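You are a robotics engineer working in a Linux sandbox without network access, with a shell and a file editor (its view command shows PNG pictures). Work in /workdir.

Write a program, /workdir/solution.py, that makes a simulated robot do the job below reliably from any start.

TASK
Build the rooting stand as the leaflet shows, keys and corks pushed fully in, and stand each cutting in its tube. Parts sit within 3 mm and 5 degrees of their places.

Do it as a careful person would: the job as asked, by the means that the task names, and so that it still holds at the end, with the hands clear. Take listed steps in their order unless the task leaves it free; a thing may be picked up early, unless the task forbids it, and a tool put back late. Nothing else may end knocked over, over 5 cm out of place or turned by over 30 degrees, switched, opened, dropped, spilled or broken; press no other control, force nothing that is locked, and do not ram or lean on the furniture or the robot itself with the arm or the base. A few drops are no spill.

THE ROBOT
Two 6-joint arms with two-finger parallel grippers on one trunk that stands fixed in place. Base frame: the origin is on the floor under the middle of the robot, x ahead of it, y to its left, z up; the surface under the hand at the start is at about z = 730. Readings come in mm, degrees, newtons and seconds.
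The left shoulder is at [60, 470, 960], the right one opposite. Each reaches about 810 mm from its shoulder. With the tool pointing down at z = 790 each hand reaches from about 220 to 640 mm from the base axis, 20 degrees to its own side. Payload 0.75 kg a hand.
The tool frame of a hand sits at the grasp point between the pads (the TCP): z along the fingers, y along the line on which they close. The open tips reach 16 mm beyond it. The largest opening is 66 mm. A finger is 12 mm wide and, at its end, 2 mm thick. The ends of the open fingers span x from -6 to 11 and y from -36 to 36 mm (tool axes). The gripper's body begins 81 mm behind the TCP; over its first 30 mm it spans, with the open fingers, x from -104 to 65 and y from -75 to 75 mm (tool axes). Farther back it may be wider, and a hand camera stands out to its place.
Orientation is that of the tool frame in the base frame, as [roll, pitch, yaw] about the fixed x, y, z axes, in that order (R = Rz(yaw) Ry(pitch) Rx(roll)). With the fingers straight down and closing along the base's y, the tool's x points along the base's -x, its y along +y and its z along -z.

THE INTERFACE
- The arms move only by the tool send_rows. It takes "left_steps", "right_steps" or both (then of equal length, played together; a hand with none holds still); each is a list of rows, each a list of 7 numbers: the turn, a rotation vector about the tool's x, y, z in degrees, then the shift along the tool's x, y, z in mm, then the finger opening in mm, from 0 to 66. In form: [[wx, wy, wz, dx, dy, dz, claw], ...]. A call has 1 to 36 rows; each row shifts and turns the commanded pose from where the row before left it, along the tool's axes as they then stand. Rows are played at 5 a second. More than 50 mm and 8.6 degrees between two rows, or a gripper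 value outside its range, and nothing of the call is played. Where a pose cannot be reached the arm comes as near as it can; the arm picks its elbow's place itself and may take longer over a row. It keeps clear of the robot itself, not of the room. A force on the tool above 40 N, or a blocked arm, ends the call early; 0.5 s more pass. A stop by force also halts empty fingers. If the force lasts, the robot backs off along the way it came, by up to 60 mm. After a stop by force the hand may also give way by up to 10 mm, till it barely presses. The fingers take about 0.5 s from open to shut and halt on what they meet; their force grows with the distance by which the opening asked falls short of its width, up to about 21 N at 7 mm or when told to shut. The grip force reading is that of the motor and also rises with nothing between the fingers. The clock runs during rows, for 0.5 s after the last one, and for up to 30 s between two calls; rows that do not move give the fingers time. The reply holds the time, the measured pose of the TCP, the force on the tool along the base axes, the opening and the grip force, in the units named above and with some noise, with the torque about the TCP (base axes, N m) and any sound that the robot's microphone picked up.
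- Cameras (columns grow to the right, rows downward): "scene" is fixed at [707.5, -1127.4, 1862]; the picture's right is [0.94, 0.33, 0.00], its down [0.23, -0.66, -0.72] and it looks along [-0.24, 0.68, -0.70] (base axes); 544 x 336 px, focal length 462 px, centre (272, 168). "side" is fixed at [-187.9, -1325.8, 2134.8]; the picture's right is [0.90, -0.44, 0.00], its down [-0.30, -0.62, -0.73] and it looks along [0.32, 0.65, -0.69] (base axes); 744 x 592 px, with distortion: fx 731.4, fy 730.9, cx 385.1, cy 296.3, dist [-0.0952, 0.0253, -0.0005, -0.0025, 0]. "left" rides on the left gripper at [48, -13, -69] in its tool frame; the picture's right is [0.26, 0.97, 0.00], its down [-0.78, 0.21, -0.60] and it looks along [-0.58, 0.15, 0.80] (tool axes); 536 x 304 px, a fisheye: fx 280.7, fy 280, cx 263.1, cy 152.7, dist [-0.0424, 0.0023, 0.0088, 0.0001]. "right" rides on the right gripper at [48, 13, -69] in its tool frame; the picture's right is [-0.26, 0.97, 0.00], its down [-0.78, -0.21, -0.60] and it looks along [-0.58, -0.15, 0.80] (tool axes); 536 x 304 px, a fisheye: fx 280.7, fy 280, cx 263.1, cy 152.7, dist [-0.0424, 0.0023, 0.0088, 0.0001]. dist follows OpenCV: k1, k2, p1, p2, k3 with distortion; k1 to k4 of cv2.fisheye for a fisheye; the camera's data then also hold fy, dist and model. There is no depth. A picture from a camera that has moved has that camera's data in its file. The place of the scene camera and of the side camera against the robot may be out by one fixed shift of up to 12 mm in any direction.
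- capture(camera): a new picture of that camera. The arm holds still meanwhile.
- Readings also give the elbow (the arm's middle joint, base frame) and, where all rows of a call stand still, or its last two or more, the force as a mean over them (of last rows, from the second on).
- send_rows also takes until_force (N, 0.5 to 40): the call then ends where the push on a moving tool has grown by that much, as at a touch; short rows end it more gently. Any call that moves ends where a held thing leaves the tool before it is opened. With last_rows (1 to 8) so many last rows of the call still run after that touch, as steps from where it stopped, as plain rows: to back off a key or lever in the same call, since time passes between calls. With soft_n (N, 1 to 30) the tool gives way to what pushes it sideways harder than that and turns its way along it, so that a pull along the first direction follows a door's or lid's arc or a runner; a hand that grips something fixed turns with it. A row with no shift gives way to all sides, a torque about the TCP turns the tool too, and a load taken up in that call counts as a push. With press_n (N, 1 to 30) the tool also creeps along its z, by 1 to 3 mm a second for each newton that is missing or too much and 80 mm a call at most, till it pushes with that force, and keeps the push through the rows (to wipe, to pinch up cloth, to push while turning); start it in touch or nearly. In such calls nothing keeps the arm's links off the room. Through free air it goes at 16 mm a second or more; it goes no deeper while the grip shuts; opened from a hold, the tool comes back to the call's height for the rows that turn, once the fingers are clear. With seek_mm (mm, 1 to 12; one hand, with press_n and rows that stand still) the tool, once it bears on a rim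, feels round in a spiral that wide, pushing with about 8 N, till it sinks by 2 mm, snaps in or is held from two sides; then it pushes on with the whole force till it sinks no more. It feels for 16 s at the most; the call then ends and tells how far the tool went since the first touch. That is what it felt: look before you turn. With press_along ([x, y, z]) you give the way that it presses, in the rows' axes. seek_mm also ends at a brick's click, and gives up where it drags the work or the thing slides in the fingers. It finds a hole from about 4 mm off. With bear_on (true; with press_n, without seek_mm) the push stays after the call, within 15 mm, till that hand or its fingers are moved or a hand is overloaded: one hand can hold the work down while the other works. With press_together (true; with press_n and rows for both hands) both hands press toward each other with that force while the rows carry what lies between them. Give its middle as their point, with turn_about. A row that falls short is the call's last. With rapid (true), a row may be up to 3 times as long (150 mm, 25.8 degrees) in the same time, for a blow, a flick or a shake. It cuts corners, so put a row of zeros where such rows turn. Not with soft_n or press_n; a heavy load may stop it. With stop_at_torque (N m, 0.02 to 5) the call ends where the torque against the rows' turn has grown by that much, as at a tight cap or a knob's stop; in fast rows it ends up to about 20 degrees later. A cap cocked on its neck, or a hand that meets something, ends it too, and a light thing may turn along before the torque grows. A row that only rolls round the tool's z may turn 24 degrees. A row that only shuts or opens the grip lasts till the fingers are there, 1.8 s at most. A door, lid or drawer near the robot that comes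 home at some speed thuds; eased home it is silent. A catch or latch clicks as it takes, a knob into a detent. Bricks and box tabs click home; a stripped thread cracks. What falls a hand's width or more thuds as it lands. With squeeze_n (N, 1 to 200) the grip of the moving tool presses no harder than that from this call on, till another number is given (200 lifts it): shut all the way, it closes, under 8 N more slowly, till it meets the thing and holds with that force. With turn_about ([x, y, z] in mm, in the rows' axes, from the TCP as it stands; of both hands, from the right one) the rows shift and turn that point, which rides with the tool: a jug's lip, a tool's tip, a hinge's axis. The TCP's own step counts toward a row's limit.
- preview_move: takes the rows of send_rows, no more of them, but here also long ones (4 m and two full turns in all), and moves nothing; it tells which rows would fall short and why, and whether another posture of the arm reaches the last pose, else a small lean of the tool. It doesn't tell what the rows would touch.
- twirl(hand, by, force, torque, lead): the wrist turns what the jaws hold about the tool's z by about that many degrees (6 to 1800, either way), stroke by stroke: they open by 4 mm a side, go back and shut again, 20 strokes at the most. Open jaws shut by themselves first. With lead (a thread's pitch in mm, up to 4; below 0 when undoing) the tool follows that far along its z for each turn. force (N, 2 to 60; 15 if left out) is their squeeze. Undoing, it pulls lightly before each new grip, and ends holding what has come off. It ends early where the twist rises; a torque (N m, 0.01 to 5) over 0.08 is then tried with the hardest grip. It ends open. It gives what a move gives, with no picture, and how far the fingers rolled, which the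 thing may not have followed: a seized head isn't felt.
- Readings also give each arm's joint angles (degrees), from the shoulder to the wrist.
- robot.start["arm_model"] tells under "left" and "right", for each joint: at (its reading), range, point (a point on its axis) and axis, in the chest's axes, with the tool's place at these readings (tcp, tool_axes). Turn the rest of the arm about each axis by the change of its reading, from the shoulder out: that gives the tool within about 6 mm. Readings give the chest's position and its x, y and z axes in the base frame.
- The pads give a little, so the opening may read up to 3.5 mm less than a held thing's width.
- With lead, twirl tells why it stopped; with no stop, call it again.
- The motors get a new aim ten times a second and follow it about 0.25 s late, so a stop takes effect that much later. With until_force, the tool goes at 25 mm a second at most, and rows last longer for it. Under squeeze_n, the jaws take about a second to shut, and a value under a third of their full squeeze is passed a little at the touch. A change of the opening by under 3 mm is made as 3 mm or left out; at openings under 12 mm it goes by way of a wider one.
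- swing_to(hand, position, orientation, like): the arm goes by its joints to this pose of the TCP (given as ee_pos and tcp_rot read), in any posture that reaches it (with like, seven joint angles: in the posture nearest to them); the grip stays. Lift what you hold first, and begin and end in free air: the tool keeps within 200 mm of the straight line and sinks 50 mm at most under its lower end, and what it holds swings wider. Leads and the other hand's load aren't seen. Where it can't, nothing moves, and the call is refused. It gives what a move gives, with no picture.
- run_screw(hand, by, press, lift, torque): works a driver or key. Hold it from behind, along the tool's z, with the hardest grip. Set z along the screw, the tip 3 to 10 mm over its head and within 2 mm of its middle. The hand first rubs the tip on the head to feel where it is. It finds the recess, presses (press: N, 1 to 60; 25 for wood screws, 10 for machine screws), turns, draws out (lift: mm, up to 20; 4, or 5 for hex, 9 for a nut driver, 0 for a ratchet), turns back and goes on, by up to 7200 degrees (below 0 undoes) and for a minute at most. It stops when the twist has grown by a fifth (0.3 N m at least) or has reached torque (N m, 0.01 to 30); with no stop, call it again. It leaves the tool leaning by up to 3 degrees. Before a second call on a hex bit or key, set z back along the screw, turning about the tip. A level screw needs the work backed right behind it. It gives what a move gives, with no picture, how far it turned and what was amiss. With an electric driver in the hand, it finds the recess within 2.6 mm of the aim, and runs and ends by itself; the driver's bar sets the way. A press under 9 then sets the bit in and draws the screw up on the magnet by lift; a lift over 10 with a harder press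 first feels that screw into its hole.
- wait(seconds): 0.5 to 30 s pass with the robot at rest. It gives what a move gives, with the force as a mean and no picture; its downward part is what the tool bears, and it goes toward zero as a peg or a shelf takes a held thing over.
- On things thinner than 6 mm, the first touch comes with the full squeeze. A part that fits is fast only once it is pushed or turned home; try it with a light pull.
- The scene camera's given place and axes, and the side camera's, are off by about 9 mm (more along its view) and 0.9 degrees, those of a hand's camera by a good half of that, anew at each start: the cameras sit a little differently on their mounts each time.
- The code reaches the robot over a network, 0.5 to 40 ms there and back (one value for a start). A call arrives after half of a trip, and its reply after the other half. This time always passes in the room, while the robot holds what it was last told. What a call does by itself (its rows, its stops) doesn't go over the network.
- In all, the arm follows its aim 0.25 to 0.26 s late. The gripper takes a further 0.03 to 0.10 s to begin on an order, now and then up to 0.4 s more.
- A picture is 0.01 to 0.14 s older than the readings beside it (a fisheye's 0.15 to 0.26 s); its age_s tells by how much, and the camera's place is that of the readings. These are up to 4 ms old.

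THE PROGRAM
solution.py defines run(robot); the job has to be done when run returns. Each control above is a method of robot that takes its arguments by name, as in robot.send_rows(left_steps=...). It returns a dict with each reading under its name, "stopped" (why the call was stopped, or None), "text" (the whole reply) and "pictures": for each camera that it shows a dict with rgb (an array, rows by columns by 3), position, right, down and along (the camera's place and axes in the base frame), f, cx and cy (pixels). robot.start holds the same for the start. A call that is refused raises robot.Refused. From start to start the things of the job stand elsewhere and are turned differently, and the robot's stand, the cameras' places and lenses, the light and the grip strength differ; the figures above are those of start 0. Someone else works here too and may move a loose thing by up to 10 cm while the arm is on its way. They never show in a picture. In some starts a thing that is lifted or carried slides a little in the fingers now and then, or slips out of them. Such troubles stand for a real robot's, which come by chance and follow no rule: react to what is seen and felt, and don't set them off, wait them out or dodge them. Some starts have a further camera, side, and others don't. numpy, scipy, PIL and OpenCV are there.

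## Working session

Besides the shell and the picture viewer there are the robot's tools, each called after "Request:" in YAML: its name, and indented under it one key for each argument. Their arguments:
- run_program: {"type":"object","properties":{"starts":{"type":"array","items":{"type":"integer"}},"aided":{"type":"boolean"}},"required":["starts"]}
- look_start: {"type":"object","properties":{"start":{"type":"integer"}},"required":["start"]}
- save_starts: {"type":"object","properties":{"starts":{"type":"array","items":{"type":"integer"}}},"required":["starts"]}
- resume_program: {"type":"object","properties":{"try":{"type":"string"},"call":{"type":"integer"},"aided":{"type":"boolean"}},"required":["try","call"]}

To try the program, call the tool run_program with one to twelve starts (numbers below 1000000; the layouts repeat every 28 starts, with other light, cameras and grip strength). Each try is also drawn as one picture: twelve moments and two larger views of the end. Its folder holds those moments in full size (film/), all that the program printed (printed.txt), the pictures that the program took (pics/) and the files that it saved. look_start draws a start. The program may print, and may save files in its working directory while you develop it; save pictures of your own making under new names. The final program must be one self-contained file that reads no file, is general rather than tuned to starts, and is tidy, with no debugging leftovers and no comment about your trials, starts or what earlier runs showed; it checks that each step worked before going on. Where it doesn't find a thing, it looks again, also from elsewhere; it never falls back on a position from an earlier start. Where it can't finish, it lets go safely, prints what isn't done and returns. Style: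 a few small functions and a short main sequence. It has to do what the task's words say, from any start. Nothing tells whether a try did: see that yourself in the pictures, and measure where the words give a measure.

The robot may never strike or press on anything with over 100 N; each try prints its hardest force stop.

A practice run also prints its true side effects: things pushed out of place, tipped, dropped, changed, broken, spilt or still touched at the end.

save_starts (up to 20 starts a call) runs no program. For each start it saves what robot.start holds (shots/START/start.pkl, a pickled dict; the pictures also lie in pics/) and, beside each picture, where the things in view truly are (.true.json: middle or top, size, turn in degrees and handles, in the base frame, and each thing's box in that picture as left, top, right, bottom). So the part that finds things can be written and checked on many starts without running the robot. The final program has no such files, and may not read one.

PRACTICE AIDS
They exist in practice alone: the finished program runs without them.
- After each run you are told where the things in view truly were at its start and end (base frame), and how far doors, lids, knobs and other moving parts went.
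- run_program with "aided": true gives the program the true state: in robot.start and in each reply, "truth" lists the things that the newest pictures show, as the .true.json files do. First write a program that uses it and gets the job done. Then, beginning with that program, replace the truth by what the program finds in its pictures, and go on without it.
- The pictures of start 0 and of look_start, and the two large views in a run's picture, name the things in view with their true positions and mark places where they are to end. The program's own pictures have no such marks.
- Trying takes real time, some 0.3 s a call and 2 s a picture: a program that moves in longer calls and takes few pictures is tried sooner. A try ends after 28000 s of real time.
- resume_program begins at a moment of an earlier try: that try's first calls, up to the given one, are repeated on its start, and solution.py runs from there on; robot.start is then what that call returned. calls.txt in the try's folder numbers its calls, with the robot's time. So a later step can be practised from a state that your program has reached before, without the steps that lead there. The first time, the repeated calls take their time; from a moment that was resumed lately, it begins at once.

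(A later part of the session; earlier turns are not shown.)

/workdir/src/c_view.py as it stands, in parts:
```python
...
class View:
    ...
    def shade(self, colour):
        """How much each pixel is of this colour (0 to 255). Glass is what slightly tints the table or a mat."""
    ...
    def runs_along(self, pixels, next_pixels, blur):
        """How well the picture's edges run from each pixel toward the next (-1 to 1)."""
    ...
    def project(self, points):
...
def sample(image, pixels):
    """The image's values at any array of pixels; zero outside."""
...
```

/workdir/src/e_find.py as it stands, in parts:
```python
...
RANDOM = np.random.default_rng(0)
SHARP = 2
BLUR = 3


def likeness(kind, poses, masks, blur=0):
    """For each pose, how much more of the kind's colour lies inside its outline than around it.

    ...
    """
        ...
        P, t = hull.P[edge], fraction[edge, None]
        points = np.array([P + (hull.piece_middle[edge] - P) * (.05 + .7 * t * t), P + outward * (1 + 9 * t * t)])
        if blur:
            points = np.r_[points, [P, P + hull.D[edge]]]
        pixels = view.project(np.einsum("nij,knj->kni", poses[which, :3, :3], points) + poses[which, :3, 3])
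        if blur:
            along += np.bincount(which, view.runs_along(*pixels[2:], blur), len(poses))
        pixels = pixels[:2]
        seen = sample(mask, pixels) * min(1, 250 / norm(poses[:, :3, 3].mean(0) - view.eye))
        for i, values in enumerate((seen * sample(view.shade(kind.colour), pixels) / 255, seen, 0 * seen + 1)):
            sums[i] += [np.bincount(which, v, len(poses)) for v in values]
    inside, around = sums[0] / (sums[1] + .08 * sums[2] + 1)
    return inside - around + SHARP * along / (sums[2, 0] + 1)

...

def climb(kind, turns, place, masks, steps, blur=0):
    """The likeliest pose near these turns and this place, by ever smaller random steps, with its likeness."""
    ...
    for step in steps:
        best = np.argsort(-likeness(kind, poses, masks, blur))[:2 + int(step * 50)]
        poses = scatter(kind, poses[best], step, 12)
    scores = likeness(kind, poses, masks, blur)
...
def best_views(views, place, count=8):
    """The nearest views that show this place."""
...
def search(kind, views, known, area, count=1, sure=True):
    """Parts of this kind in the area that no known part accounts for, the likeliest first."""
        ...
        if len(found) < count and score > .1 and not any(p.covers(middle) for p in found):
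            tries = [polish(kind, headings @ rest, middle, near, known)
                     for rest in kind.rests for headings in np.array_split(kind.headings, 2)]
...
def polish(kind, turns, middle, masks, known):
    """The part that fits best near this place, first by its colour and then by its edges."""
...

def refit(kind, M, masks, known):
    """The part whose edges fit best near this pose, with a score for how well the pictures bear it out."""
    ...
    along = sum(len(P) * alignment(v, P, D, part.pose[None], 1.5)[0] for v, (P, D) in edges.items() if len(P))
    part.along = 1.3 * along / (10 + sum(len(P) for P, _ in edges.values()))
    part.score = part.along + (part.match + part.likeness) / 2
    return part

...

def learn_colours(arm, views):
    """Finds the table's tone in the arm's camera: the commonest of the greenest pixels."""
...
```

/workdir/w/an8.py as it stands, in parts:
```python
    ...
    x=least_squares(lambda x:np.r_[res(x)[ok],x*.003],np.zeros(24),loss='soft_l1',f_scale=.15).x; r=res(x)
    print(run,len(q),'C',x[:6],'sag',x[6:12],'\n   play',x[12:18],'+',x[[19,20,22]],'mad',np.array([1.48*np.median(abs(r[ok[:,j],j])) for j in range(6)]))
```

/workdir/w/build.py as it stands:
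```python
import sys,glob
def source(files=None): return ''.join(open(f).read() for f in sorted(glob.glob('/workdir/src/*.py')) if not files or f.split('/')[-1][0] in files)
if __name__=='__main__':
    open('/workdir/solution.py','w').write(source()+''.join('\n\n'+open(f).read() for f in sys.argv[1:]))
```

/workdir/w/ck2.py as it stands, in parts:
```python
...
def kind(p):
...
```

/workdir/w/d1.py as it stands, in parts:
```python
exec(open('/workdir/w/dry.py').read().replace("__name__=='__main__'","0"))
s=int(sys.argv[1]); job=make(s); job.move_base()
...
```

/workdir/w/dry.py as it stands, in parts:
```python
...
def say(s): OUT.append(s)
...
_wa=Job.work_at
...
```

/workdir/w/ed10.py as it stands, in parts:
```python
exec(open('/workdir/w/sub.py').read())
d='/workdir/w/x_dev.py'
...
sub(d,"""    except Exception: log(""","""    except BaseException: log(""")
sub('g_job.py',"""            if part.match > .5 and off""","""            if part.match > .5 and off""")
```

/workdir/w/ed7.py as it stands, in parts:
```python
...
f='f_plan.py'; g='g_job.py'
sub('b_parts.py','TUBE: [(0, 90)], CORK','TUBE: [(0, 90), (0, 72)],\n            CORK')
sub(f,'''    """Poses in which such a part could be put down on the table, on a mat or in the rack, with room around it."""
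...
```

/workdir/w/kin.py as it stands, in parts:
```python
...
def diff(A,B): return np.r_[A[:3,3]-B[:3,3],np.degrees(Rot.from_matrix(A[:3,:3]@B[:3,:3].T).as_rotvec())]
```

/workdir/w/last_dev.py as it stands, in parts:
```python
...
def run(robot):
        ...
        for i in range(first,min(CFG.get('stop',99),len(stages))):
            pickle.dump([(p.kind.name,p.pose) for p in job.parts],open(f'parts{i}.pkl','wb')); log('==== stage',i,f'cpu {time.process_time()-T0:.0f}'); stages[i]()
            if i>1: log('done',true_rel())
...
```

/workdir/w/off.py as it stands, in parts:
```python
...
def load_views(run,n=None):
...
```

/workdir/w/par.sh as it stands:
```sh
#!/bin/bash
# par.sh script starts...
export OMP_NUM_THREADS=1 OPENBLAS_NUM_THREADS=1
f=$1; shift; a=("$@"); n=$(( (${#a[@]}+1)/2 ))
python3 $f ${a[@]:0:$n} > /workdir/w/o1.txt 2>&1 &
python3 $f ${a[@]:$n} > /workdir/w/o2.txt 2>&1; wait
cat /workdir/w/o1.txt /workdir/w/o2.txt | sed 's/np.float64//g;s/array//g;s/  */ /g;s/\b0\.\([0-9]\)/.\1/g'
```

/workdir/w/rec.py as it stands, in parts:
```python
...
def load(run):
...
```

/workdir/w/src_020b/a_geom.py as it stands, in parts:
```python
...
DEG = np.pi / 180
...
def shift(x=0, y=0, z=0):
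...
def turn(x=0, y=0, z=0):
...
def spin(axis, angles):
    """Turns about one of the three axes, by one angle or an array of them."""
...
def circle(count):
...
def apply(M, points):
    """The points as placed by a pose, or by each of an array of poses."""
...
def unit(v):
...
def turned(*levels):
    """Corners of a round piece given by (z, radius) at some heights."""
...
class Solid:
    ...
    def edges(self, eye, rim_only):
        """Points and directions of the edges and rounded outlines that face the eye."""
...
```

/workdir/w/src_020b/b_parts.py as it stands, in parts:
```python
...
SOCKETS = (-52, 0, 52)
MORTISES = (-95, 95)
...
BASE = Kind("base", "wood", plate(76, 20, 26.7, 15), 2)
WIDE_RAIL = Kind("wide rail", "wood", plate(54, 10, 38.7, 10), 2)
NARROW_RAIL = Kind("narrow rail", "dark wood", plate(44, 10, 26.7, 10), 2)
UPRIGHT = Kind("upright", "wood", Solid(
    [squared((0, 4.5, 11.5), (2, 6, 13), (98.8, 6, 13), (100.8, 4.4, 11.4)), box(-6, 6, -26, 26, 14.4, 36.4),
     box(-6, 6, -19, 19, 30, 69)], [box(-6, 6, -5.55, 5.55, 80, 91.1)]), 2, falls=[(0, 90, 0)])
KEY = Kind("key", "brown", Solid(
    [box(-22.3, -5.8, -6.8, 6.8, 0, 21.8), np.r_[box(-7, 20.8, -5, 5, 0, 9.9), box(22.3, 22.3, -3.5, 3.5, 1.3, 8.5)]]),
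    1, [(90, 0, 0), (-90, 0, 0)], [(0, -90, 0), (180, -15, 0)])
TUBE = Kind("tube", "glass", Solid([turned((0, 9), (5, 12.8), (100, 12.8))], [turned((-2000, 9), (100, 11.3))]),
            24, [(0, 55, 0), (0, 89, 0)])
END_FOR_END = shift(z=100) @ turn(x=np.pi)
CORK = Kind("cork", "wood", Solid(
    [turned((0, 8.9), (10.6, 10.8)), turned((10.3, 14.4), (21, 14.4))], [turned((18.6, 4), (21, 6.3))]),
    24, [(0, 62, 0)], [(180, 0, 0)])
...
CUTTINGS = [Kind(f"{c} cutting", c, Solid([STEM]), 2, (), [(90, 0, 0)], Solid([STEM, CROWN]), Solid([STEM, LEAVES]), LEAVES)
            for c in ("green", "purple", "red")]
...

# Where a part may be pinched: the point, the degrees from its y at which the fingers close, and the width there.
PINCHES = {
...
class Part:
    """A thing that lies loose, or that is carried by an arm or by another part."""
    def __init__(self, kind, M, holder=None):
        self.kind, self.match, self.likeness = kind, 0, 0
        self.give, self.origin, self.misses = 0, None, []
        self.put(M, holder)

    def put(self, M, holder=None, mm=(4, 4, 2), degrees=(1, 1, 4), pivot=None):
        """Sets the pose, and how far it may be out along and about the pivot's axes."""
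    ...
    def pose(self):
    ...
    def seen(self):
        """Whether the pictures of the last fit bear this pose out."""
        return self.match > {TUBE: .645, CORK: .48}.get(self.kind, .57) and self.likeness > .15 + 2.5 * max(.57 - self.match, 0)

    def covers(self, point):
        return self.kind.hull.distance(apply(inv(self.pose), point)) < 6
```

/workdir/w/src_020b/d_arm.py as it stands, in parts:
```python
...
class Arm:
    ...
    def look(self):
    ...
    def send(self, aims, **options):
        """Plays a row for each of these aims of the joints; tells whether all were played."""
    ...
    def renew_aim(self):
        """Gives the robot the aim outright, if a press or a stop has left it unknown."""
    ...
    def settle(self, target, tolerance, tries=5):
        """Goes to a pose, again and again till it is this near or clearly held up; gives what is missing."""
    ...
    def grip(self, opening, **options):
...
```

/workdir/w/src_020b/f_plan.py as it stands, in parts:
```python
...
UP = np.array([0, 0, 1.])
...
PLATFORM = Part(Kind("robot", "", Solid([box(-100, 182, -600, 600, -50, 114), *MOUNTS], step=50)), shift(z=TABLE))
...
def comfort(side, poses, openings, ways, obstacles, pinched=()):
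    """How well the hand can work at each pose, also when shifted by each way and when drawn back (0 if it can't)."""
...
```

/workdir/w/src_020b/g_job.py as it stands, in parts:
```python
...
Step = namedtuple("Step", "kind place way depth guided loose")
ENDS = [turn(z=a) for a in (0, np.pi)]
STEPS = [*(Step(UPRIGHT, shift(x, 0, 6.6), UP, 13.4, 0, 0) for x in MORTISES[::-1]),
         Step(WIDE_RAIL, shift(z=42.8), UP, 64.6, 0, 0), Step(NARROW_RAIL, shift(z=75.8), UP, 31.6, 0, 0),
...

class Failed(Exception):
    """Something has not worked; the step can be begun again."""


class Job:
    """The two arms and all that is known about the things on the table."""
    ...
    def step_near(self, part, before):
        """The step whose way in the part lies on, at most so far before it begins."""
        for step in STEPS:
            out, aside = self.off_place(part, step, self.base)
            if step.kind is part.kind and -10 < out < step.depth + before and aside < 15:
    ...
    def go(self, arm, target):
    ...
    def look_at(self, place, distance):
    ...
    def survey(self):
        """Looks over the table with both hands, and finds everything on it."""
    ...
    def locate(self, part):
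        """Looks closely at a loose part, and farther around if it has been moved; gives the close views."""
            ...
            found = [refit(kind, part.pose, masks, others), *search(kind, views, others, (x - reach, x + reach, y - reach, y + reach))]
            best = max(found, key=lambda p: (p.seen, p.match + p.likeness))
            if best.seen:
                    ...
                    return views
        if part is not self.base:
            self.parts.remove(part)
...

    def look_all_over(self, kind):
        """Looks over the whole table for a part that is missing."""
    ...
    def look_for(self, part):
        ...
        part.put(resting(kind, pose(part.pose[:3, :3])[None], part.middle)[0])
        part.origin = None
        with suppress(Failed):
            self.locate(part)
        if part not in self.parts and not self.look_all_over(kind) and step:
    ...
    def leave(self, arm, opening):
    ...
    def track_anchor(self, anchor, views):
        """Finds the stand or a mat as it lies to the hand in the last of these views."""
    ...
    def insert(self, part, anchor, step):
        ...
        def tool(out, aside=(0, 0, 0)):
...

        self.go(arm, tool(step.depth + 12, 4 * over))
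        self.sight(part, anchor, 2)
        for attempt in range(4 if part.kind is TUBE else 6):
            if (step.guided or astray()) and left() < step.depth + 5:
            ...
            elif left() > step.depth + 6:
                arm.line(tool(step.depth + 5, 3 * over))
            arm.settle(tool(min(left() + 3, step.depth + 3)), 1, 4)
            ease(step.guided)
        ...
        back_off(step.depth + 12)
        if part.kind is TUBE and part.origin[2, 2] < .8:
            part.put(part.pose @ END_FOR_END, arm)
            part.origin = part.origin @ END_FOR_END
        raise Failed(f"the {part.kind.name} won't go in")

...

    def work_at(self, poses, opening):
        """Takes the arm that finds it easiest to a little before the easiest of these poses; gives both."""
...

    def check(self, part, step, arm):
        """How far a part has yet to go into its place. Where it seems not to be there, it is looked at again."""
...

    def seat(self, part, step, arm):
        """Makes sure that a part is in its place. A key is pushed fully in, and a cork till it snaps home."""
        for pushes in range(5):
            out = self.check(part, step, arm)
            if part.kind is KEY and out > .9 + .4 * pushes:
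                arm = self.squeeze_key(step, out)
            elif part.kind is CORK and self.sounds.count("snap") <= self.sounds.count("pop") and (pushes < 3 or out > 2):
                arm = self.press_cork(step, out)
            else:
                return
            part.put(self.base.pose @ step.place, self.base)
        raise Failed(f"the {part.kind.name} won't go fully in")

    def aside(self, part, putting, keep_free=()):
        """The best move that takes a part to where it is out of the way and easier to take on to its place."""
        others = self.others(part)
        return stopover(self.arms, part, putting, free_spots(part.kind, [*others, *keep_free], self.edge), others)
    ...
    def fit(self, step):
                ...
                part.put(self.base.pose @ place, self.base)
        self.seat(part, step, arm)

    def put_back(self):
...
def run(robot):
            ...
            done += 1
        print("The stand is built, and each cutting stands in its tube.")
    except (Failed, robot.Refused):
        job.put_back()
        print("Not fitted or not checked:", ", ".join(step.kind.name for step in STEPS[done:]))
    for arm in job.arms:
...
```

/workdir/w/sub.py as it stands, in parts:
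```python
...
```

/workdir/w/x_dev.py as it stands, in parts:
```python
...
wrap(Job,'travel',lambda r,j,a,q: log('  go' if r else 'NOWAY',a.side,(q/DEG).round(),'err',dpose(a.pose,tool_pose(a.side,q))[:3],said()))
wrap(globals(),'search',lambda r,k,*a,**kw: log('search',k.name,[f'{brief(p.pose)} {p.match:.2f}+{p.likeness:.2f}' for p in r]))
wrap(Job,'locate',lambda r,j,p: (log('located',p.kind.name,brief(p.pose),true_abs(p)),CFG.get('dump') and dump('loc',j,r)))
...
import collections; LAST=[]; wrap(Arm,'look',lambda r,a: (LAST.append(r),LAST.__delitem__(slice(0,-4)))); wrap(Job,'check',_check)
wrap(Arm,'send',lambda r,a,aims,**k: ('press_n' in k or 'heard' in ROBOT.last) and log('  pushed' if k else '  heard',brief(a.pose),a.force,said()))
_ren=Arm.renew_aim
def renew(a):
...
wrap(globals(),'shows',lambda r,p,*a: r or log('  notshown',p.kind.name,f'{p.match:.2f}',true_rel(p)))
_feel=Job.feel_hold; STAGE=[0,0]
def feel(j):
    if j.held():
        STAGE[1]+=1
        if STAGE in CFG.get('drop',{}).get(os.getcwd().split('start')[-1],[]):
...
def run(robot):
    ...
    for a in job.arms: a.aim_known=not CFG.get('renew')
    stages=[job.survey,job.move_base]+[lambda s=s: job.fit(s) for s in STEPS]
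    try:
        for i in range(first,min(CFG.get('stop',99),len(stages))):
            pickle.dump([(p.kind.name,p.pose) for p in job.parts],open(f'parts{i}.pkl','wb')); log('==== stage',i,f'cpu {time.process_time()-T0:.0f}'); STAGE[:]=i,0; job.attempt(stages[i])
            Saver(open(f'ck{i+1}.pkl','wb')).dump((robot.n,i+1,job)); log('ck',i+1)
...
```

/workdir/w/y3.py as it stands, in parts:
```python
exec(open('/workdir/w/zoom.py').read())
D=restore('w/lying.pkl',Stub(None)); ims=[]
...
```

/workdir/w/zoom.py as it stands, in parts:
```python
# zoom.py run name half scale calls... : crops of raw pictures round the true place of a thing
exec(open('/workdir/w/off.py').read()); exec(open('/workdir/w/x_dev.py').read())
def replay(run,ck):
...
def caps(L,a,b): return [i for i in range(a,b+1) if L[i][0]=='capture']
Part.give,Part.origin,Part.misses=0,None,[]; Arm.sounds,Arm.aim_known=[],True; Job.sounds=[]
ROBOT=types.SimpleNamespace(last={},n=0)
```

```bash
cd /workdir; cp -r src w/src_020c; cat > w/e1.py <<'EOF'
exec(open('/workdir/w/sub.py').read())
# ---- finding
sub('e_find.py','SHARP = 2\nBLUR = 3\n','')
sub('e_find.py','''        points = np.array([P + (hull.piece_middle[edge] - P) * (.05 + .7 * t * t), P + outward * (1 + 9 * t * t)])
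        if blur:
            points = np.r_[points, [P, P + hull.D[edge]]]
        pixels = view.project(np.einsum("nij,knj->kni", poses[which, :3, :3], points) + poses[which, :3, 3])
        if blur:
            along += np.bincount(which, view.runs_along(*pixels[2:], blur), len(poses))
        pixels = pixels[:2]
        seen = sample(mask, pixels) * min(1, 250 / norm(poses[:, :3, 3].mean(0) - view.eye))
        for i, values in enumerate((seen * sample(view.shade(kind.colour), pixels) / 255, seen, 0 * seen + 1)):
''','''        points = [P + (hull.piece_middle[edge] - P) * (.05 + .7 * t * t), P + outward * (1 + 9 * t * t), P, P + hull.D[edge]]
        pixels = view.project(np.einsum("nij,knj->kni", poses[which, :3, :3], points[:4 if blur else 2]) + poses[which, :3, 3])
        if blur:
            along += np.bincount(which, view.runs_along(*pixels[2:], blur), len(poses))
        seen = sample(mask, pixels[:2]) * min(1, 250 / norm(poses[:, :3, 3].mean(0) - view.eye))
        for i, values in enumerate((seen * sample(view.shade(kind.colour), pixels[:2]) / 255, seen, 0 * seen + 1)):
''')
sub('e_find.py','SHARP * along','2.5 * along')
sub('e_find.py','def climb(kind, turns, place, masks, steps, blur=0):','def climb(kind, turns, place, masks, steps, by_edges=False):')
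sub('e_find.py','''        best = np.argsort(-likeness(kind, poses, masks, blur))[:2 + int(step * 50)]
''','''        blur = by_edges * (5 if step > .04 else 3)
        best = np.argsort(-likeness(kind, poses, masks, blur))[:2 + int(step * 50)]
''')
between('e_find.py','            tries = [polish(','def refit(','''            starts = [headings @ rest for rest in kind.rests for headings in np.array_split(kind.headings, 2)]
            poses = [climb(kind, turns, middle, near, np.geomspace(.08, .015, 7), sure)[1] for turns in starts]
            part = max((refit(kind, M, near, known) for M in poses), key=lambda p: p.score if sure else p.match + p.likeness)
            if (part.seen or not sure) and not any(p.covers(part.middle) for p in found):
                found.append(part)
    return found


''')
sub('e_find.py','''    part.along = 1.3 * along / (10 + sum(len(P) for P, _ in edges.values()))
    part.score = part.along + (part.match + part.likeness) / 2
''','''    part.score = 1.3 * along / (10 + sum(len(P) for P, _ in edges.values())) + (part.match + part.likeness) / 2
''')
sub('e_find.py','def learn_colours(','''def closed_look(end, view):
    """How much this end of a tube looks closed: seen from the side, a thin dark line runs across the glass there."""
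    eye = apply(inv(end), view.eye)
    y, z = np.meshgrid(np.linspace(-7, 7, 9), np.arange(-4, 7, .5))
    points = np.dstack([np.sign(eye[2]) * np.sqrt(144 - y * y), y, z])
    pixels = view.project(apply(end @ turn(z=np.arctan2(eye[1], eye[0])), points))
    steps = np.median(np.diff(np.log(sample(view.rgb, pixels) + 10), axis=0), 1)
    steps -= np.median(steps, 0)
    line = np.mean(abs(steps).sum(0) - abs(steps.sum(0)))
    return np.clip(line - .1, -.15, .15) * np.interp(unit(eye)[2], (-.5, -.25, .3, .6), (0, 1, 1, 0)) * sample(view.free, pixels).min()


def learn_colours(''')
sub('b_parts.py','''        self.kind, self.match, self.likeness = kind, 0, 0
        self.give, self.origin, self.misses = 0, None, []
''','''        self.kind, self.match, self.likeness, self.score = kind, 0, 0, 0
        self.give, self.origin, self.misses, self.right_way = 0, None, [], 0
''')
between('b_parts.py','        return self.match > {TUBE','\n    def covers','''        return self.score > LEAST_SCORE.get(self.kind, .6) and self.likeness > .12
''')
sub('b_parts.py','# Where a part may be pinched','''LEAST_SCORE = {TUBE: .75, CORK: 1, KEY: .83}

# Where a part may be pinched''')
# ---- job
between('g_job.py','STEPS = [*(Step(UPRIGHT','\n\nclass Failed','''FRAME_STEPS = [*(Step(UPRIGHT, shift(x, 0, 6.6), UP, 13.4, 0, 0) for x in MORTISES[::-1]),
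               Step(WIDE_RAIL, shift(z=42.8), UP, 64.6, 0, 0), Step(NARROW_RAIL, shift(z=75.8), UP, 31.6, 0, 0)]
KEY_STEPS = [Step(KEY, end @ shift(-95.2, 0, 86.4), -end[:3, 0], 28.1, 19, 13) for end in ENDS]
TUBE_STEPS = [Step(TUBE, shift(x, 0, 6), UP, 79.8, 67, 2) for x in SOCKETS[::-1]]
CORK_STEPS = [Step(CORK, shift(x, 0, 96), UP, 10, 3, 1.5) for x in SOCKETS[::-1]]
CUTTING_STEPS = [Step(kind, shift(x, 0, 8.5) @ turn(z=60 * DEG), UP, 108.5, 92, 15) for kind, x in zip(CUTTINGS, SOCKETS[::-1])]
STEPS = FRAME_STEPS + KEY_STEPS + TUBE_STEPS + CORK_STEPS + CUTTING_STEPS
''')
between('g_job.py','            best = max(found, key=lambda p: (p.seen','        if part is not self.base:','''            best = max(found, key=lambda p: (p.seen, p.score))
            if best.seen:
                if norm(best.middle - part.middle) > 10:
                    part.misses = []
                part.right_way *= best.pose[:3, 2] @ part.pose[:3, 2]
                part.put(best.pose)
                if distance == close:
                    if kind is TUBE:
                        self.find_mouth(part, views)
                    return views
''')
sub('g_job.py','    def look_all_over(','''    def find_mouth(self, tube, views):
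        """Sets a tube's pose the right way round, and how sure that is. One that was found standing or leaning has its mouth up."""
        ends, upright = (tube.pose, tube.pose @ END_FOR_END), tube.pose[2, 2]
        if tube.origin is None:
            tube.right_way = np.interp(upright, (-.5, -.1, .1, .5), (-2, 0, 0, 2))
        for i in range(5 if abs(upright) < .5 else 0):
            tube.right_way += sum(closed_look(ends[0], view) - closed_look(ends[1], view) for view in views)
            if abs(tube.right_way) > .25 or i == 4:
                break
            views = self.look_at(ends[i % 2][:3, 3], 115)
        tube.put(ends[int(tube.right_way < 0)])
        tube.right_way = abs(tube.right_way)

    def look_all_over(''')
sub('g_job.py','''        part.origin = None
        with suppress(Failed):
            self.locate(part)''','''        part.right_way = min(part.right_way, .3)
        with suppress(Failed):
            self.locate(part)''')
sub('g_job.py','tool(step.depth + 12, 4 * over)','tool(step.depth + 12, 7 * over)')
sub('g_job.py','''                arm.line(tool(step.depth + 5, 3 * over))
''','''                arm.line(tool(left() + 3, 6 * over))
                arm.line(tool(step.depth + 5, 3 * over))
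''')
sub('g_job.py','range(4 if part.kind is TUBE else 6)','range(6)')
between('g_job.py','        if part.kind is TUBE and part.origin[2, 2] < .8:','        raise Failed(f"the {part.kind.name} won\'t go in")','')
between('g_job.py','    def work_at(','    def check(','''    def work_at(self, poses, opening, ranks=(1,)):
        """Takes the fingertips of the arm that finds it easiest to a little before the easiest of these poses; gives both."""
        poses = poses.reshape(-1, 4, 4) @ shift(-4.5, 0, -13)
        ease = np.array([comfort(arm.side, poses, np.full(len(poses), opening), [], self.parts) for arm in self.arms])
        if not ease.any():
            raise Failed("there is no room for the hand")
        i, j = np.unravel_index((ease * np.repeat(ranks, len(poses) // len(ranks))).argmax(), ease.shape)
        arm, on_base = self.arms[i], inv(self.base.pose) @ poses[j]
        arm.grip(opening)
        self.go(arm, poses[j] @ shift(z=-25))
        self.track_anchor(self.base, [arm.look()])
        return arm, self.base.pose @ on_base

    def work_over(self, step, height, opening):
        """Brings the fingertips down to just over this height above a step's place; gives the arm and its pose at that height."""
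        leans = spin(1, np.pi + np.radians([0, -12, 12, -24, 24]))
        arm, target = self.work_at(self.base.pose @ step.place @ shift(z=height) @ circle(24)[:, None] @ leans, opening)
        arm.settle(shift(z=2) @ target, 1.2)
        return arm, target

    def squeeze_key(self, step, out):
        """Pinches the key's head and the upright together, above the key's shank: gently at first, then with full force."""
        tilts = self.base.pose @ step.place @ shift(6.2, 0, 11.5) @ spin(1, np.radians([0, -8, -20]))
        pinches = tilts @ shift(-14.2 - max(out - 15, 0)) @ turn(z=np.pi / 2)
        leans = np.array([shift(z=5 * abs(np.sin(a))) @ turn(y=np.pi + a) for a in np.radians(range(-75, 76, 15))])
        arm, target = self.work_at(pinches[:, None, None] @ leans[:, None] @ circle(2), min(2 * out + 40, 66), (1, .7, .5))
        arm.settle(target @ shift(z=-10), 2)
        arm.settle(target, 1.2, 3)
        arm.grip(0, squeeze_n=5)
        for force in (12, 200):
            arm.send([arm.aim] * 4, squeeze_n=force)
        self.leave(arm, arm.width + 12)
        return arm

    def press_cork(self, step, out):
        """Presses the cork down with the fingertips on its rim."""
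        arm, target = self.work_over(step, 23 + max(out, 0), 17)
        arm.line(shift(z=-4) @ target, touching=True)
        arm.send([arm.aim] * 10, press_n=25, press_along=(-UP @ arm.pose[:3, :3]).tolist())
        arm.line(shift(z=35) @ arm.pose, touching=True)
        arm.renew_aim()
        return arm

    def feel_mouth(self, tube, step):
        """Dips the shut fingertips into a tube in the stand. If it is closed at the top, it is taken out to be turned."""
        if tube.pose[2, 2] > 0:
            arm, target = self.work_over(step, 101, 0)
            arm.line(shift(z=-10) @ target, 4, touching=True)
            depth = (target - arm.pose)[2, 3]
            arm.line(shift(z=35) @ arm.pose)
            tube.right_way = 2 if depth > 5 else .2
        if tube.right_way < 1:
            tube.put(self.base.pose @ step.place @ END_FOR_END)
            self.set_aside(tube, self.aside(tube, self.putting(step, self.base.pose)), [])
            raise Failed("the tube was the wrong way up")

''')
between('g_job.py','    def seat(','    def aside(','''    def seat(self, part, step, arm):
        """Makes sure that a part is in its place, a key fully in and a cork snapped home; gives the pushes that it took."""
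        for pushes in range(5):
            out = self.check(part, step, arm)
            if part.kind is KEY and out > 1.3 + .3 * pushes:
                arm = self.squeeze_key(step, out)
            elif part.kind is CORK and self.sounds.count("snap") <= self.sounds.count("pop") and (pushes < 3 or out > 2):
                arm = self.press_cork(step, out)
            else:
                if part.kind is TUBE and part.right_way < .5:
                    self.feel_mouth(part, step)
                return pushes
            part.put(self.base.pose @ step.place, self.base)
        raise Failed(f"the {part.kind.name} won't go fully in")

''')
sub('g_job.py','        self.seat(part, step, arm)\n','''        return self.seat(part, step, arm)

    def go_over_keys(self):
        """The keys sit loosely, and a jolt may shake one out, so they are gone over till both have stayed in."""
        for i, step in enumerate(3 * KEY_STEPS):
            if not self.attempt(self.fit, step) and i:
                break
''')
between('g_job.py','        for step in STEPS:\n            job.attempt(job.fit','        print("The stand is built','''        for steps in (FRAME_STEPS + KEY_STEPS, TUBE_STEPS + CORK_STEPS, CUTTING_STEPS):
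            for step in steps:
                job.attempt(job.fit, step)
                done += 1
            job.go_over_keys()
''')
sub('g_job.py','''        print("Not fitted or not checked:", ", ".join(step.kind.name for step in STEPS[done:]))''','''        print("Not done:", *(f"{step.kind.name}," for step in STEPS[done:]), "the last check of the keys.")''')
EOF
python3 w/e1.py && python3 w/build.py && python3 -c "import solution"; ls w/*.py | tr '\n' ' '
```

```text
w/an1.py w/an2.py w/an3.py w/an4.py w/an5.py w/an6.py w/an7.py w/an8.py w/body.py w/build.py w/c1.py w/c2.py w/c3.py w/c4.py w/carve.py w/carve2.py w/ck1.py w/ck2.py w/creep.py w/creep2.py w/creep3.py w/cu1.py w/cu2.py w/d1.py w/dev.py w/dry.py w/e1.py w/ed1.py w/ed10.py w/ed2.py w/ed3.py w/ed4.py w/ed5.py w/ed6.py w/ed7.py w/ed8.py w/ed9.py w/f0.py w/f1.py w/f2.py w/fing.py w/geo.py w/h1.py w/h2.py w/h3.py w/h4.py w/h5.py w/heard.py w/k1.py w/k2.py w/keys.py w/kin.py w/ky1.py w/last_dev.py w/m1.py w/m2.py w/m3.py w/m4.py w/m5.py w/m6.py w/m7.py w/map.py w/mem.py w/mo.py w/mont.py w/ms.py w/off.py w/p1.py w/p2.py w/p3.py w/p4.py w/p5.py w/plot.py w/prof.py w/pv.py w/pv2.py w/q1.py w/q2.py w/q3.py w/q4.py w/raw.py w/rec.py w/show.py w/sm.py w/stops.py w/sub.py w/sv.py w/t1.py w/t2.py w/t3.py w/t4.py w/t5.py w/tab.py w/tab2.py w/txt.py w/v1.py w/vis.py w/x_dev.py w/x_jit.py w/x_key.py w/x_survey.py w/x_t18.py w/y1.py w/y2.py w/y3.py w/y4.py w/y5.py w/y6.py w/y7.py w/z1.py w/z2.py w/z3.py w/z4.py w/z5.py w/z6.py w/z7.py w/z8.py w/z9.py w/zoom.py 
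```

```bash
cd /workdir; cat > w/s1.py <<'EOF'
exec(open('/workdir/w/t5.py').read().split("if __name__")[0])
REC=[]; _seen=Part.seen.fget
Part.seen=property(lambda p:(REC.append(p),_seen(p))[1])
for run in sys.argv[1:]:
    arms,views,truth=load_views(run,24); job=Job.__new__(Job); job.parts=[PLATFORM]; job.arms=list(arms.values()); job.look_around=lambda *a:views
    REC.clear(); t0=time.process_time(); job.survey()
    b=[t for t in truth if t['name']=='stand base'][0]; off=(job.base.middle-b['centre'])*[1,1,0]
    T=lambda k:[dict(t,centre=t['centre']+off) for t in truth if t['name']==NAMES[k.name]]
    rows=[(run,p.kind.name,p.score,p.match,p.likeness,*verdict(p,T(p.kind)),p in job.parts) for p in dict.fromkeys(REC) if p.kind.name in NAMES]
    miss=[(t['name'][-4:],t['tilt']) for k in KN.values() for t in T(k) if not any(norm(centre(p)-t['centre'])<20 for p in job.parts if p.kind is k)]
    false=[(r[1],round(r[2],2),round(r[5])) for r in rows if r[-1] and r[5]>20]
    big=[(p.kind.name,round(refit(p.kind,p.pose,{v:v.free for v in best_views(views,p.middle)},[]).score,2)) for p in job.parts if p.kind in(BASE,WIDE_RAIL,NARROW_RAIL)]
    pickle.dump(rows,open(f'/workdir/w/s1_{run}.pkl','wb')); print(run,f'{time.process_time()-t0:.0f}s',off.round(),'miss',miss,'false',false,[b[1] for b in big],flush=True)
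EOF
cd /workdir; time bash w/par.sh w/s1.py 020_start56 020_start59 020_start63 020_start65 020_start70 020_start71 020_start72 020_start73 020_start75 020_start80 020_start81 020_start83
```

```text
020_start56 62s [ 0. -2. -0.] miss [('llar', 62)] false [] [(1.38), (1.4), (1.32)]
020_start59 74s [-2. 8. 0.] miss [('llar', 62)] false [] [(1.4), (1.46), (1.35)]
020_start63 78s [1. 1. 0.] miss [('llar', 61), ('llar', 62)] false [] [(1.44), (1.47), (1.35)]
020_start65 77s [4. 0. 0.] miss [] false [] [(1.46), (1.45), (1.3)]
020_start70 77s [-4. 1. -0.] miss [] false [] [(1.39), (1.44), (1.31)]
020_start71 78s [-1. -2. -0.] miss [('llar', 0)] false [] [(1.44), (1.47), (1.34)]
020_start72 78s [ 1. -2. -0.] miss [] false [] [(1.43), (1.48), (1.28)]
020_start73 70s [ 3. 2. -0.] miss [('llar', 61)] false [] [(1.42), (1.49), (1.36)]
020_start75 81s [ 1. -3. 0.] miss [('llar', 0), ('llar', 61)] false [] [(1.43), (1.49), (1.22)]
020_start80 76s [ 2. -2. 0.] miss [] false [] [(1.41), (1.46), (1.34)]
020_start81 88s [ 3. -1. 0.] miss [(' key', 0), ('llar', 62)] false [] [(1.43), (1.4), (1.34)]
020_start83 84s [-3. 2. -0.] miss [] false [] [(1.41), (1.36), (1.26)]
real	8m17.037s
user	15m28.616s
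sys	0m2.225s
```

```bash
cd /workdir; cat > w/s2.py <<'EOF'
import pickle,glob,numpy as np
R=sum((pickle.load(open(f,'rb')) for f in sorted(glob.glob('/workdir/w/s1_*.pkl'))),[])
for k in('stand','upright','key','tube','cork','cutting'):
    r=[x for x in R if k in x[1]]
    print(k); print(' true ',' '.join(f'{x[2]:.2f}/{x[4]:.1f}'+(f'(t{x[6]:.0f})' if 15<x[6]<165 and k!='key' else '') for x in sorted(r,key=lambda x:x[2]) if x[5]<12).replace('0.','.'))
    print(' false',' '.join(f'{x[2]:.2f}/{x[4]:.1f}/d{x[5]:.0f}' for x in sorted(r,key=lambda x:-x[2])[:99] if x[5]>=12).replace('0.','.')[:400])
EOF
python3 w/s2.py
```

```text
stand
 true  
 false 
upright
 true  .86/.3 .88/.4 .88/.4 .89/.4 .90/.4 .90/.4 .90/.4 .90/.3 .91/.4 .91/.4 .92/.4 .92/.3 .92/.4 .93/.4 .93/.4 .94/.4 .94/.4 .94/.4 .95/.4 .95/.4 .95/.4 .96/.4 .96/.4 .98/.4
 false 
key
 true  .79/.3 .84/.3 .85/.3 .89/.4 .89/.4 .92/.4 .92/.4 .92/.5 .93/.4 .93/.5 .94/.4 .94/.4 .94/.4 .94/.4 .95/.4 .96/.5 .96/.5 .97/.4 .97/.4 .98/.5 .98/.5 1.01/.4 1.03/.5 1.04/.5
 false .65/.1/d324 .54/.2/d339 .49/.2/d389
tube
 true  .77/.4 .77/.4 .79/.2(t30) .81/.5 .81/.5 .82/.4 .83/.4 .83/.4 .85/.3 .87/.3 .87/.3 .87/.3 .88/.3 .88/.2 .88/.3 .89/.3 .90/.2 .90/.4 .91/.3 .91/.2 .91/.4 .92/.3 .92/.5 .92/.4 .92/.3 .93/.3 .93/.4 .94/.3 .96/.4 .96/.3 .97/.3 .98/.4 .98/.3 .99/.4 .99/.4 .99/.3 1.00/.4 1.01/.3 1.03/.4 1.08/.5 1.12/.6
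 false 
cork
 true  .84/.5 .89/.5 .91/.5 .95/.6 .96/.6 .97/.6 .98/.4 .98/.6 .99/.5 1.01/.6 1.04/.5 1.06/.5 1.08/.6 1.08/.5 1.08/.5 1.09/.6 1.11/.6 1.12/.5 1.13/.6 1.15/.6 1.15/.6 1.16/.5 1.16/.5 1.18/.5 1.20/.6 1.20/.6 1.20/.6 1.22/.6 1.24/.7 1.24/.6 1.25/.6 1.27/.6 1.29/.7 1.32/.7 1.32/.6 1.33/.6
 false 
cutting
 true  .88/.2 .89/.2 .89/.2 .91/.2 .91/.2 .91/.2 .93/.2 .93/.2 .93/.2 .94/.2 .94/.2 .95/.3 .95/.3 .95/.2 .96/.2 .96/.2 .96/.3 .96/.2 .97/.3 .97/.3 .97/.3 .98/.3 .98/.3 .98/.3 .99/.2 .99/.2 1.00/.3 1.00/.2 1.01/.3 1.01/.3 1.02/.3 1.02/.3 1.03/.3 1.04/.3 1.05/.3 1.07/.3
 false 
```

```bash
cd /workdir; cat > w/s3.py <<'EOF'
exec(open('/workdir/w/t5.py').read().split("if __name__")[0])
REC=[]; _seen=Part.seen.fget
Part.seen=property(lambda p:(REC.append(p),p.score>.6)[1])
for run in sys.argv[1:]:
    o=run[-2:]
    for n,k,views,place,far,others,T in looks(run,'cork|key'):
        x,y,_=place; REC.clear(); r=140 if far else 60
        search(k,views,others,(x-r,x+r,y-r,y+r),2)
        for p in dict.fromkeys(REC):
            d,_=verdict(p,T); o+=f" {k.name[0]}{'T' if d<12 else 'F'}{p.score:.2f}@{np.mean([norm(v.eye-p.middle) for v in views]):.0f}"+(f'/{p.likeness:.2f}/d{d:.0f}' if d>=12 else '')
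    print(o,flush=True)
EOF
time bash w/par.sh w/s3.py 020_start56 020_start59 020_start63 020_start71 020_start73 020_start75 020_start80 020_start83
```

```text
56 kT1.11@156 kT1.06@157 cT1.40@161 cT1.41@162 cT1.18@159 cT1.22@163
59 cT1.29@158 cF0.31@187/.17/d72 kT1.23@159 kT1.17@160 cT1.39@158 cT1.30@157 cT1.18@194 cT1.25@156
63 kT1.09@157 kT1.09@159 cT1.47@157 cT1.25@182 cT1.27@157 cT1.10@155 cT1.33@158
71 kT1.16@155 kT1.11@158 kT1.07@157 kT1.10@161 cT1.38@148 cT1.34@148 cF0.64@149/.09/d76 cT1.42@187
73 kT1.12@153 kT0.88@158 cT1.45@153 cT1.41@155 cT1.29@158
75 kT1.11@163 kT1.13@161 kT1.06@164 cT1.31@158 cT1.42@158 cT1.46@155 cT1.34@159
80 kT1.06@159 kT1.05@163 cT1.39@148 cT1.40@147 cT1.38@150 cT1.50@148 cT1.45@150 cF0.59@378/.31/d136
83 cT1.24@154 kT1.08@163 kF0.44@172/.10/d54 kT1.15@163 cT1.40@153 cT1.47@153 cT1.32@156
real	0m53.347s
user	1m41.246s
sys	0m1.993s
```

```bash
cd /workdir; sed -i "s/looks(run,'cork|key')/looks(run,'base|upright|wide rail|narrow rail|green cutting|red cutting|purple cutting')/; s/,2)$/,1)/; s/r=140 if far else 60/r=140 if far else 35/" w/s3.py; time bash w/par.sh w/s3.py 020_start56 020_start59 020_start63 020_start71 020_start73 020_start75 020_start80 020_start83
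```

```text
56 bT1.45@260 bT1.43@260 uT1.05@189 uT1.03@189 wT1.48@249 nT1.42@248 gT0.96@169 pT1.02@171 rT0.93@172 rT1.00@175 rT1.00@173
59 bT1.47@257 bT1.38@256 uT1.05@192 uT1.07@193 wT1.50@253 nT1.42@251 gT0.95@165 pT0.82@164 pT0.91@347
63 bT1.41@257 bT1.49@256 uT1.02@190 uT0.66@192 uT0.96@345 uT0.93@188 wT1.46@250 nT1.43@250 gT0.99@164 pT1.09@167
71 bT1.42@247 bT1.45@247 uT1.09@188 uT0.99@190 wT1.41@248 nT1.41@250 gT0.85@159 gT0.88@339 gT0.82@158 gT0.84@155 gT0.89@340 gT0.92@154
73 bT1.35@255 bT1.45@280 bT1.40@253 uT1.03@185 uT1.05@186 wT1.48@245 nT1.44@247 gT1.02@164 pT0.96@166
75 bT1.43@259 bT1.45@258 uT1.08@190 uT0.85@194 wT1.50@253 nT1.38@252
80 bT1.54@247 bT1.41@251 uF0.37@207/.08/d44 uT0.98@192 wT1.50@253 nT1.43@252 gT1.04@156 pT0.98@157
83 bT1.50@259 bT1.54@252 uT1.05@194 uT1.05@196 wT1.48@255 nT1.37@254 gT0.92@163 pT1.06@163
real	0m49.452s
user	1m21.455s
sys	0m1.660s
```

```bash
cd /workdir; for d in runs/01[5-9]_* runs/020_*; do [ -f $d/log.txt ] && grep -B3 "slipped" $d/log.txt | grep -E "DROP|slipped|heard" | cut -c1-110 | sed "s|^|${d:5} |"; done | head -40
```

```text
017_start34 [68] FAIL the tube has slipped out of the fingers
017_start38 [238] FAIL the wide rail has slipped out of the fingers
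017_start46 [552] FAIL the tube has slipped out of the fingers
020_start56 [883] FAIL the red cutting has slipped out of the fingers
020_start63 [963] FAIL the red cutting has slipped out of the fingers
020_start73 [954] FAIL the red cutting has slipped out of the fingers
020_start80 [761] FAIL the cork has slipped out of the fingers
```

```bash
cd /workdir; cat > w/e2.py <<'EOF'
exec(open('/workdir/w/sub.py').read())
sub('b_parts.py','LEAST_SCORE = {TUBE: .75, CORK: 1, KEY: .83}\n\n','')
sub('b_parts.py','self.score > LEAST_SCORE.get(self.kind, .6) and','self.score > (.6 if self.kind in CUTTINGS else .8 if self.kind is CORK else .74) and')
D='/workdir/w/x_dev.py'
sub(D,"{p.match:.2f}+{p.likeness:.2f}' for p in r]","{p.score:.2f}/{p.likeness:.2f}' for p in r]")
sub(D,"    stages=[job.survey,job.move_base]+[lambda s=s: job.fit(s) for s in STEPS]\n","""    fits=lambda steps:[lambda s=s: job.attempt(job.fit,s) for s in steps]+[job.go_over_keys]
    stages=[lambda:job.attempt(job.survey),lambda:job.attempt(job.move_base)]+fits(FRAME_STEPS+KEY_STEPS)+fits(TUBE_STEPS+CORK_STEPS)+fits(CUTTING_STEPS)
""")
sub(D,"job.attempt(stages[i])","stages[i]()")
sub(D,"def feel(j):\n","def feel(j):\n    if ROBOT.n>CFG.get('cap',1500) and not OVER: OVER.append(1); raise RuntimeError('too many calls')\n")
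sub(D,"_feel=Job.feel_hold;","""OVER=[]; ME=os.getcwd().split('start')[-1]; _cl=closed_look; BLIND=[]
def closed_look(e,v): return 0 if BLIND==[1] else _cl(e,v)
def _mouth(r,j,t,v):
    if ME in CFG.get('flip',[]) and not BLIND and abs(t.pose[2,2])<.15: BLIND.append(1); t.put(t.pose@END_FOR_END); t.right_way=.35; log('FLIPPED')
    log('mouth',f'{t.right_way:.2f}',brief(t.pose))
wrap(Job,'find_mouth',_mouth)
wrap(Job,'work_over',lambda r,j,s,h,o: (log('over',s.kind.name,true_rel()[-200:]*(s.kind is TUBE)),s.kind is TUBE and BLIND and BLIND.append(1)))
wrap(Job,'squeeze_key',lambda r,j,s,o: log('squeezed',r.side,(inv(j.base.pose)@r.pose)[:3,2],true_rel()[:0]))
_feel=Job.feel_hold;""")
sub(D,"lambda r,a,aims,**k: ('press_n' in k or","lambda r,a,aims,**k: ('press_n' in k or 'squeeze_n' in k or")
sub(D,"brief(a.pose),a.force,said()))\n_ren","brief(a.pose),a.force,a.width,said()))\n_ren")
sub('/workdir/w/zoom.py','Part.give,Part.origin,Part.misses=0,None,[]','Part.give,Part.origin,Part.misses,Part.right_way,Part.score=0,None,[],0,0')
EOF
python3 w/e2.py; cat w/dry.py; cat w/sm.py; cat w/rng.sh
```

```text
# dry run of the real Job on surveyed scenes (no vision, no sim)
exec(open('/workdir/w/off.py').read())
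import resource
K={k.name:k for k in(*KN.values(),LEFT_MAT,RIGHT_MAT,LEAFLET,TRAY,GAP,CLUTTER)}
OUT=[]; VERB=os.environ.get('V')
def brief(M): return f"({M[0,3]:.0f},{M[1,3]:.0f},{M[2,3]-TABLE:.0f})t{np.arccos(np.clip(M[2,2],-1,1))/DEG:.0f}"
def say(s): OUT.append(s)
def _follow(a,path,touching=False,**k):
    path=np.array(path); bad=np.minimum(path-JOINT_LOW,JOINT_HIGH-path).min()/DEG
    if bad<-1.5: say(f'<lim{bad:.0f}j{np.minimum(path-JOINT_LOW,JOINT_HIGH-path).min(0).argmin()}>')
    step=abs(np.diff(np.r_[[a.joints],path],axis=0)).max()/DEG
    if step>25: say(f'<jump{step:.0f}>')
    a.reading=path[-1].copy(); return True
Arm.renew_aim=lambda a: None; shows=lambda *a: True; Arm.follow=_follow; Arm.send=lambda a,*x,**k: True
def _grip(a,o,**k): a.opening=o; a.width=o if o else getattr(a,'want',28)-1
Arm.grip=_grip
class V:
    def __init__(s): s.hand_slack=Slack()
Arm.look=lambda a: V()
adjust=lambda *a,**k: .8
def track(g,*a,**k): g[0].match=.8
def _loc(j,p):
    v=j.look_at(p.middle,130+p.kind.size/2)
    if len(v)<3: say(f'<views{len(v)}>')
    return v
Job.locate=_loc
_take=Job.take
def take(j,p,m,v):
    if not m.comfort: return _take(j,p,m,v)
    m.arm.want=m.width; cf=lambda M:comfort(m.arm.side,(M@m.grasp)[None],np.array([m.opening]),[45*UP],j.others(p),[Part(p.kind,M)])[0]*100
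    say(f"{m.arm.side[0]}{m.comfort*100:.0f}"+(f'({cf(m.start):.0f},{cf(m.end):.0f})' if m.comfort<.1 and p.kind is not BASE else '')+(brief(p.pose)+f'lean{np.arccos(-m.arm.pose[2,2])/DEG:.0f}' if VERB else '')); _take(j,p,m,v)
Job.take=take
def flat(p):
    z=p.pose[:3,2]; M=turn(z=np.arctan2(z[1],z[0]))@turn(y=np.pi/2); M[:3,3]=p.pose[:3,3]; M[2,3]=apply(p.pose,p.kind.solid.corners)[:,2].min()+12.8; p.put(M)
_aside=Job.set_aside
def aside(j,p,*a): say('A['); _aside(j,p,*a); p.kind is KEY and p.pose[2,2]>.5 and p.put(p.pose@turn(x=-np.arcsin(p.pose[2,1]))); p.kind is TUBE and .1<p.pose[2,2]<.9 and (say('drop'),p.put(p.pose@shift(0,0,0)),flat(p)); say(']'+(brief(p.pose) if VERB else ''))
Job.set_aside=aside
_tr=Job.travel
def travel(j,a,q):
    r=_tr(j,a,q)
    if not r:
        say('~'); poses=tool_pose(a.side,q[None]); F=apply(tool_pose(a.side,q[None],3),np.outer(np.arange(60,300,40),UP))
        say(f'goal{room_with_load(a,q[None],j.parts)[0]:.1f} fore{clearance(F,36,j.parts).min():.0f} start{room_with_load(a,a.joints[None],j.parts)[0]:.0f}')
    return r
Job.travel=travel
_wa=Job.work_at
def work_at(j,poses,o):
    a,t=_wa(j,poses,o); say(f'w{a.side[0]}{comfort(a.side,t[None],np.array([o]),[],j.parts)[0]*100:.0f}'); return a,t
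Job.work_at=work_at
_pc=Job.press_cork; Job.press_cork=lambda j,*a: (_pc(j,*a),j.sounds.append('snap'))[0]
_f=Failed.__init__; Failed.__init__=lambda s,m: (_f(s,m),say(f'!{m}!'))[0]
def make(s):
    c=pickle.load(open(f'/workdir/w/cal_{s}.pkl','rb')); job=Job(Stub(pickle.load(open(f'/workdir/shots/{s}/start.pkl','rb'))))
    job.parts+=[Part(K[n],M) for n,M in c['parts']+c['small']]; g=lambda k:[p for p in job.parts if p.kind is k][0]
    job.base=g(BASE); job.edge=g(GAP).pose[0,3]; job.lane=(g(LEFT_MAT).middle[1]+g(RIGHT_MAT).middle[1])/2
    job.lane_width=g(LEFT_MAT).middle[1]-g(RIGHT_MAT).middle[1]-220
    job.base.match=.8
    for p in job.loose(*CUTTINGS): p.give=10
    for a in job.arms: a.reading=SURVEY[-1]*MIRROR[a.side] if a.side=='right' else PARK*MIRROR[a.side]
    return job
if __name__=='__main__':
  import builtins; _p=print; print=lambda *a: None
  for s in map(int,sys.argv[1:]):
    OUT.clear(); job=make(s); t=time.process_time()
    try:
        job.attempt(job.move_base)
        for i,step in enumerate(STEPS):
            if i in(0,2,4,6,9,12,14,17): say('|')
            if i>=17 and VERB:
                try: job.squeeze_key(step,3)
                except Failed: pass
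            job.attempt(job.fit,step)
        for a in job.arms: job.park(a)
    except Failed: say('GAVE UP')
    _p(s,' '.join(OUT),f'{time.process_time()-t:.0f}s',resource.getrusage(0).ru_maxrss//1024,flush=True)
# sm.py run : per-stage summary
import sys,glob,re
for d in sorted(glob.glob(f'/workdir/runs/{sys.argv[1]}*')):
    out=''; 
    for l in open(d+'/log.txt'):
        m=re.match(r'\[(\d+)\] +(\S+)(.*)',l)
        if not m:
            if 'Error' in l or 'Failed:' in l: out+=' !'+l.strip()[:70]
            continue
        n,w,r=m.groups()
        if w=='====': out+=f" |{r.split()[1]}@{n} "
        elif w in('took','sight','aside','located','pushed','checked'): out+={'took':'T','sight':'s','aside':'A','located':'L','pushed':'P','checked':'c'}[w]
        elif w=='FAIL': out+=f'!{r.strip()[:45]}!'
        elif 'STOP' in r: out+='#'
    print(d.split('_start')[1],out,f'end@{n}')
#!/bin/bash
# rng.sh run from to [grep -v pattern]: compact log between call numbers
f=$(ls -d /workdir/runs/$1 | sort | head -1)/log.txt
awk -F'[][]' -v a=$2 -v b=$3 '$2+0>=a && $2+0<=b' $f | grep -Ev "${4:-NEVER}" | sed 's/  */ /g;s/\[ /[/g;s/ \]/]/g;s/\b0\.\([0-9]\)/.\1/g;s/\. / /g;s/\.\]/]/g;s/^\[\([0-9]*\)\]/\1/' | cut -c1-${W:-190}
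```

```bash
cd /workdir; cat > w/e3.py <<'EOF'
exec(open('/workdir/w/sub.py').read())
D='/workdir/w/dry.py'
sub(D,"def work_at(j,poses,o):\n    a,t=_wa(j,poses,o);","def work_at(j,poses,o,*x):\n    a,t=_wa(j,poses,o,*x);")
sub(D,"def make(s):","""_fm=Job.feel_mouth; BLOCK=[]
def fm(j,t,s):
    if BLOCK and s is TUBE_STEPS[BLOCK[0]%3]: BLOCK.clear(); t.put(t.pose@END_FOR_END,j.base); t.right_way=.2; say('BLOCKED')
    _fm(j,t,s)
Job.feel_mouth=fm
def make(s):""")
between(D,"        for i,step in enumerate(STEPS):","        for a in job.arms: job.park","""        BLOCK[:]=[s]
        for steps in(FRAME_STEPS+KEY_STEPS,TUBE_STEPS+CORK_STEPS,CUTTING_STEPS):
            say('|')
            for step in steps: job.attempt(job.fit,step)
            for step in KEY_STEPS: job.squeeze_key(step,3)
            job.go_over_keys()
""")
EOF
python3 w/e3.py; time bash w/par.sh w/dry.py 2 6 10 19
```

```text
2 l20 | l100 l94 l68 l67 l100 wl89 l73 wl89 wl60 wl60 | l89 wl54 r75 wl54 A[ r2(31,71) ] A[ r7(72,86) ] r3(52,6) BLOCKED A[ l0(16,78) ] !the tube was the wrong way up! A[ l17 ] l12 wl54 r76 wl64 r17 wl64 r12 wl64 wr58 wl58 | r30 r41 r41 wl62 wl65 91s 141
6 A[ l43 ] l31 | l100 l100 l64 l65 l100 wl89 A[ l1(51,57) ] A[ l9(33,83) ] l100 wl89 wl60 wl60 | l50 BLOCKED A[ l4(43,57) ] !the tube was the wrong way up! l28 wl54 l13 wl54 A[ r0(4,20) ] l7(29,25) wl54 l69 wl64 r71 wl64 r68 wl64 wl58 wl58 | l10 r10(68,57) r28 wl79 wl72 65s 141
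10 l34 | l83 l61 l61 l56 l88 wr89 l12 wl86 wr60 wl58 | r68 wl46 r52 BLOCKED A[ l6(42,64) ] !the tube was the wrong way up! l28 wl49 A[ r1(12,52) ] l6(20,27) wr52 r73 wl54 r89 wl57 r45 wr61 wr58 wl58 | r24 r41 r41 wl62 wl54 47s 137
19 A[ r36 ] A[ r79 ] r19 | l85 l35 l37 l57 l88 wr89 A[ l9(42,83) ] l79 wl86 wr60 wl58 | r69 wl47 r82 BLOCKED A[ r4(43,64) ] !the tube was the wrong way up! r23 wl49 r15 wr53 r72 wl55 r70 wl58 r36 wr62 wr58 wl58 | r14 r41 r42 wl62 wl54 76s 141
real	2m49.672s
user	4m39.286s
sys	0m2.189s
```

```bash
cd /workdir; echo '{"dump":1,"cap":1500,"flip":["101"],"drop":{"88":[[6,2]],"96":[[3,2]],"109":[[4,2]],"107":[[9,2]],"97":[[5,1]]}}' > w/cfg.json; python3 w/build.py w/x_dev.py; cp -r src w/src_021; python3 -c "import solution"
```

```text
(no output)
```

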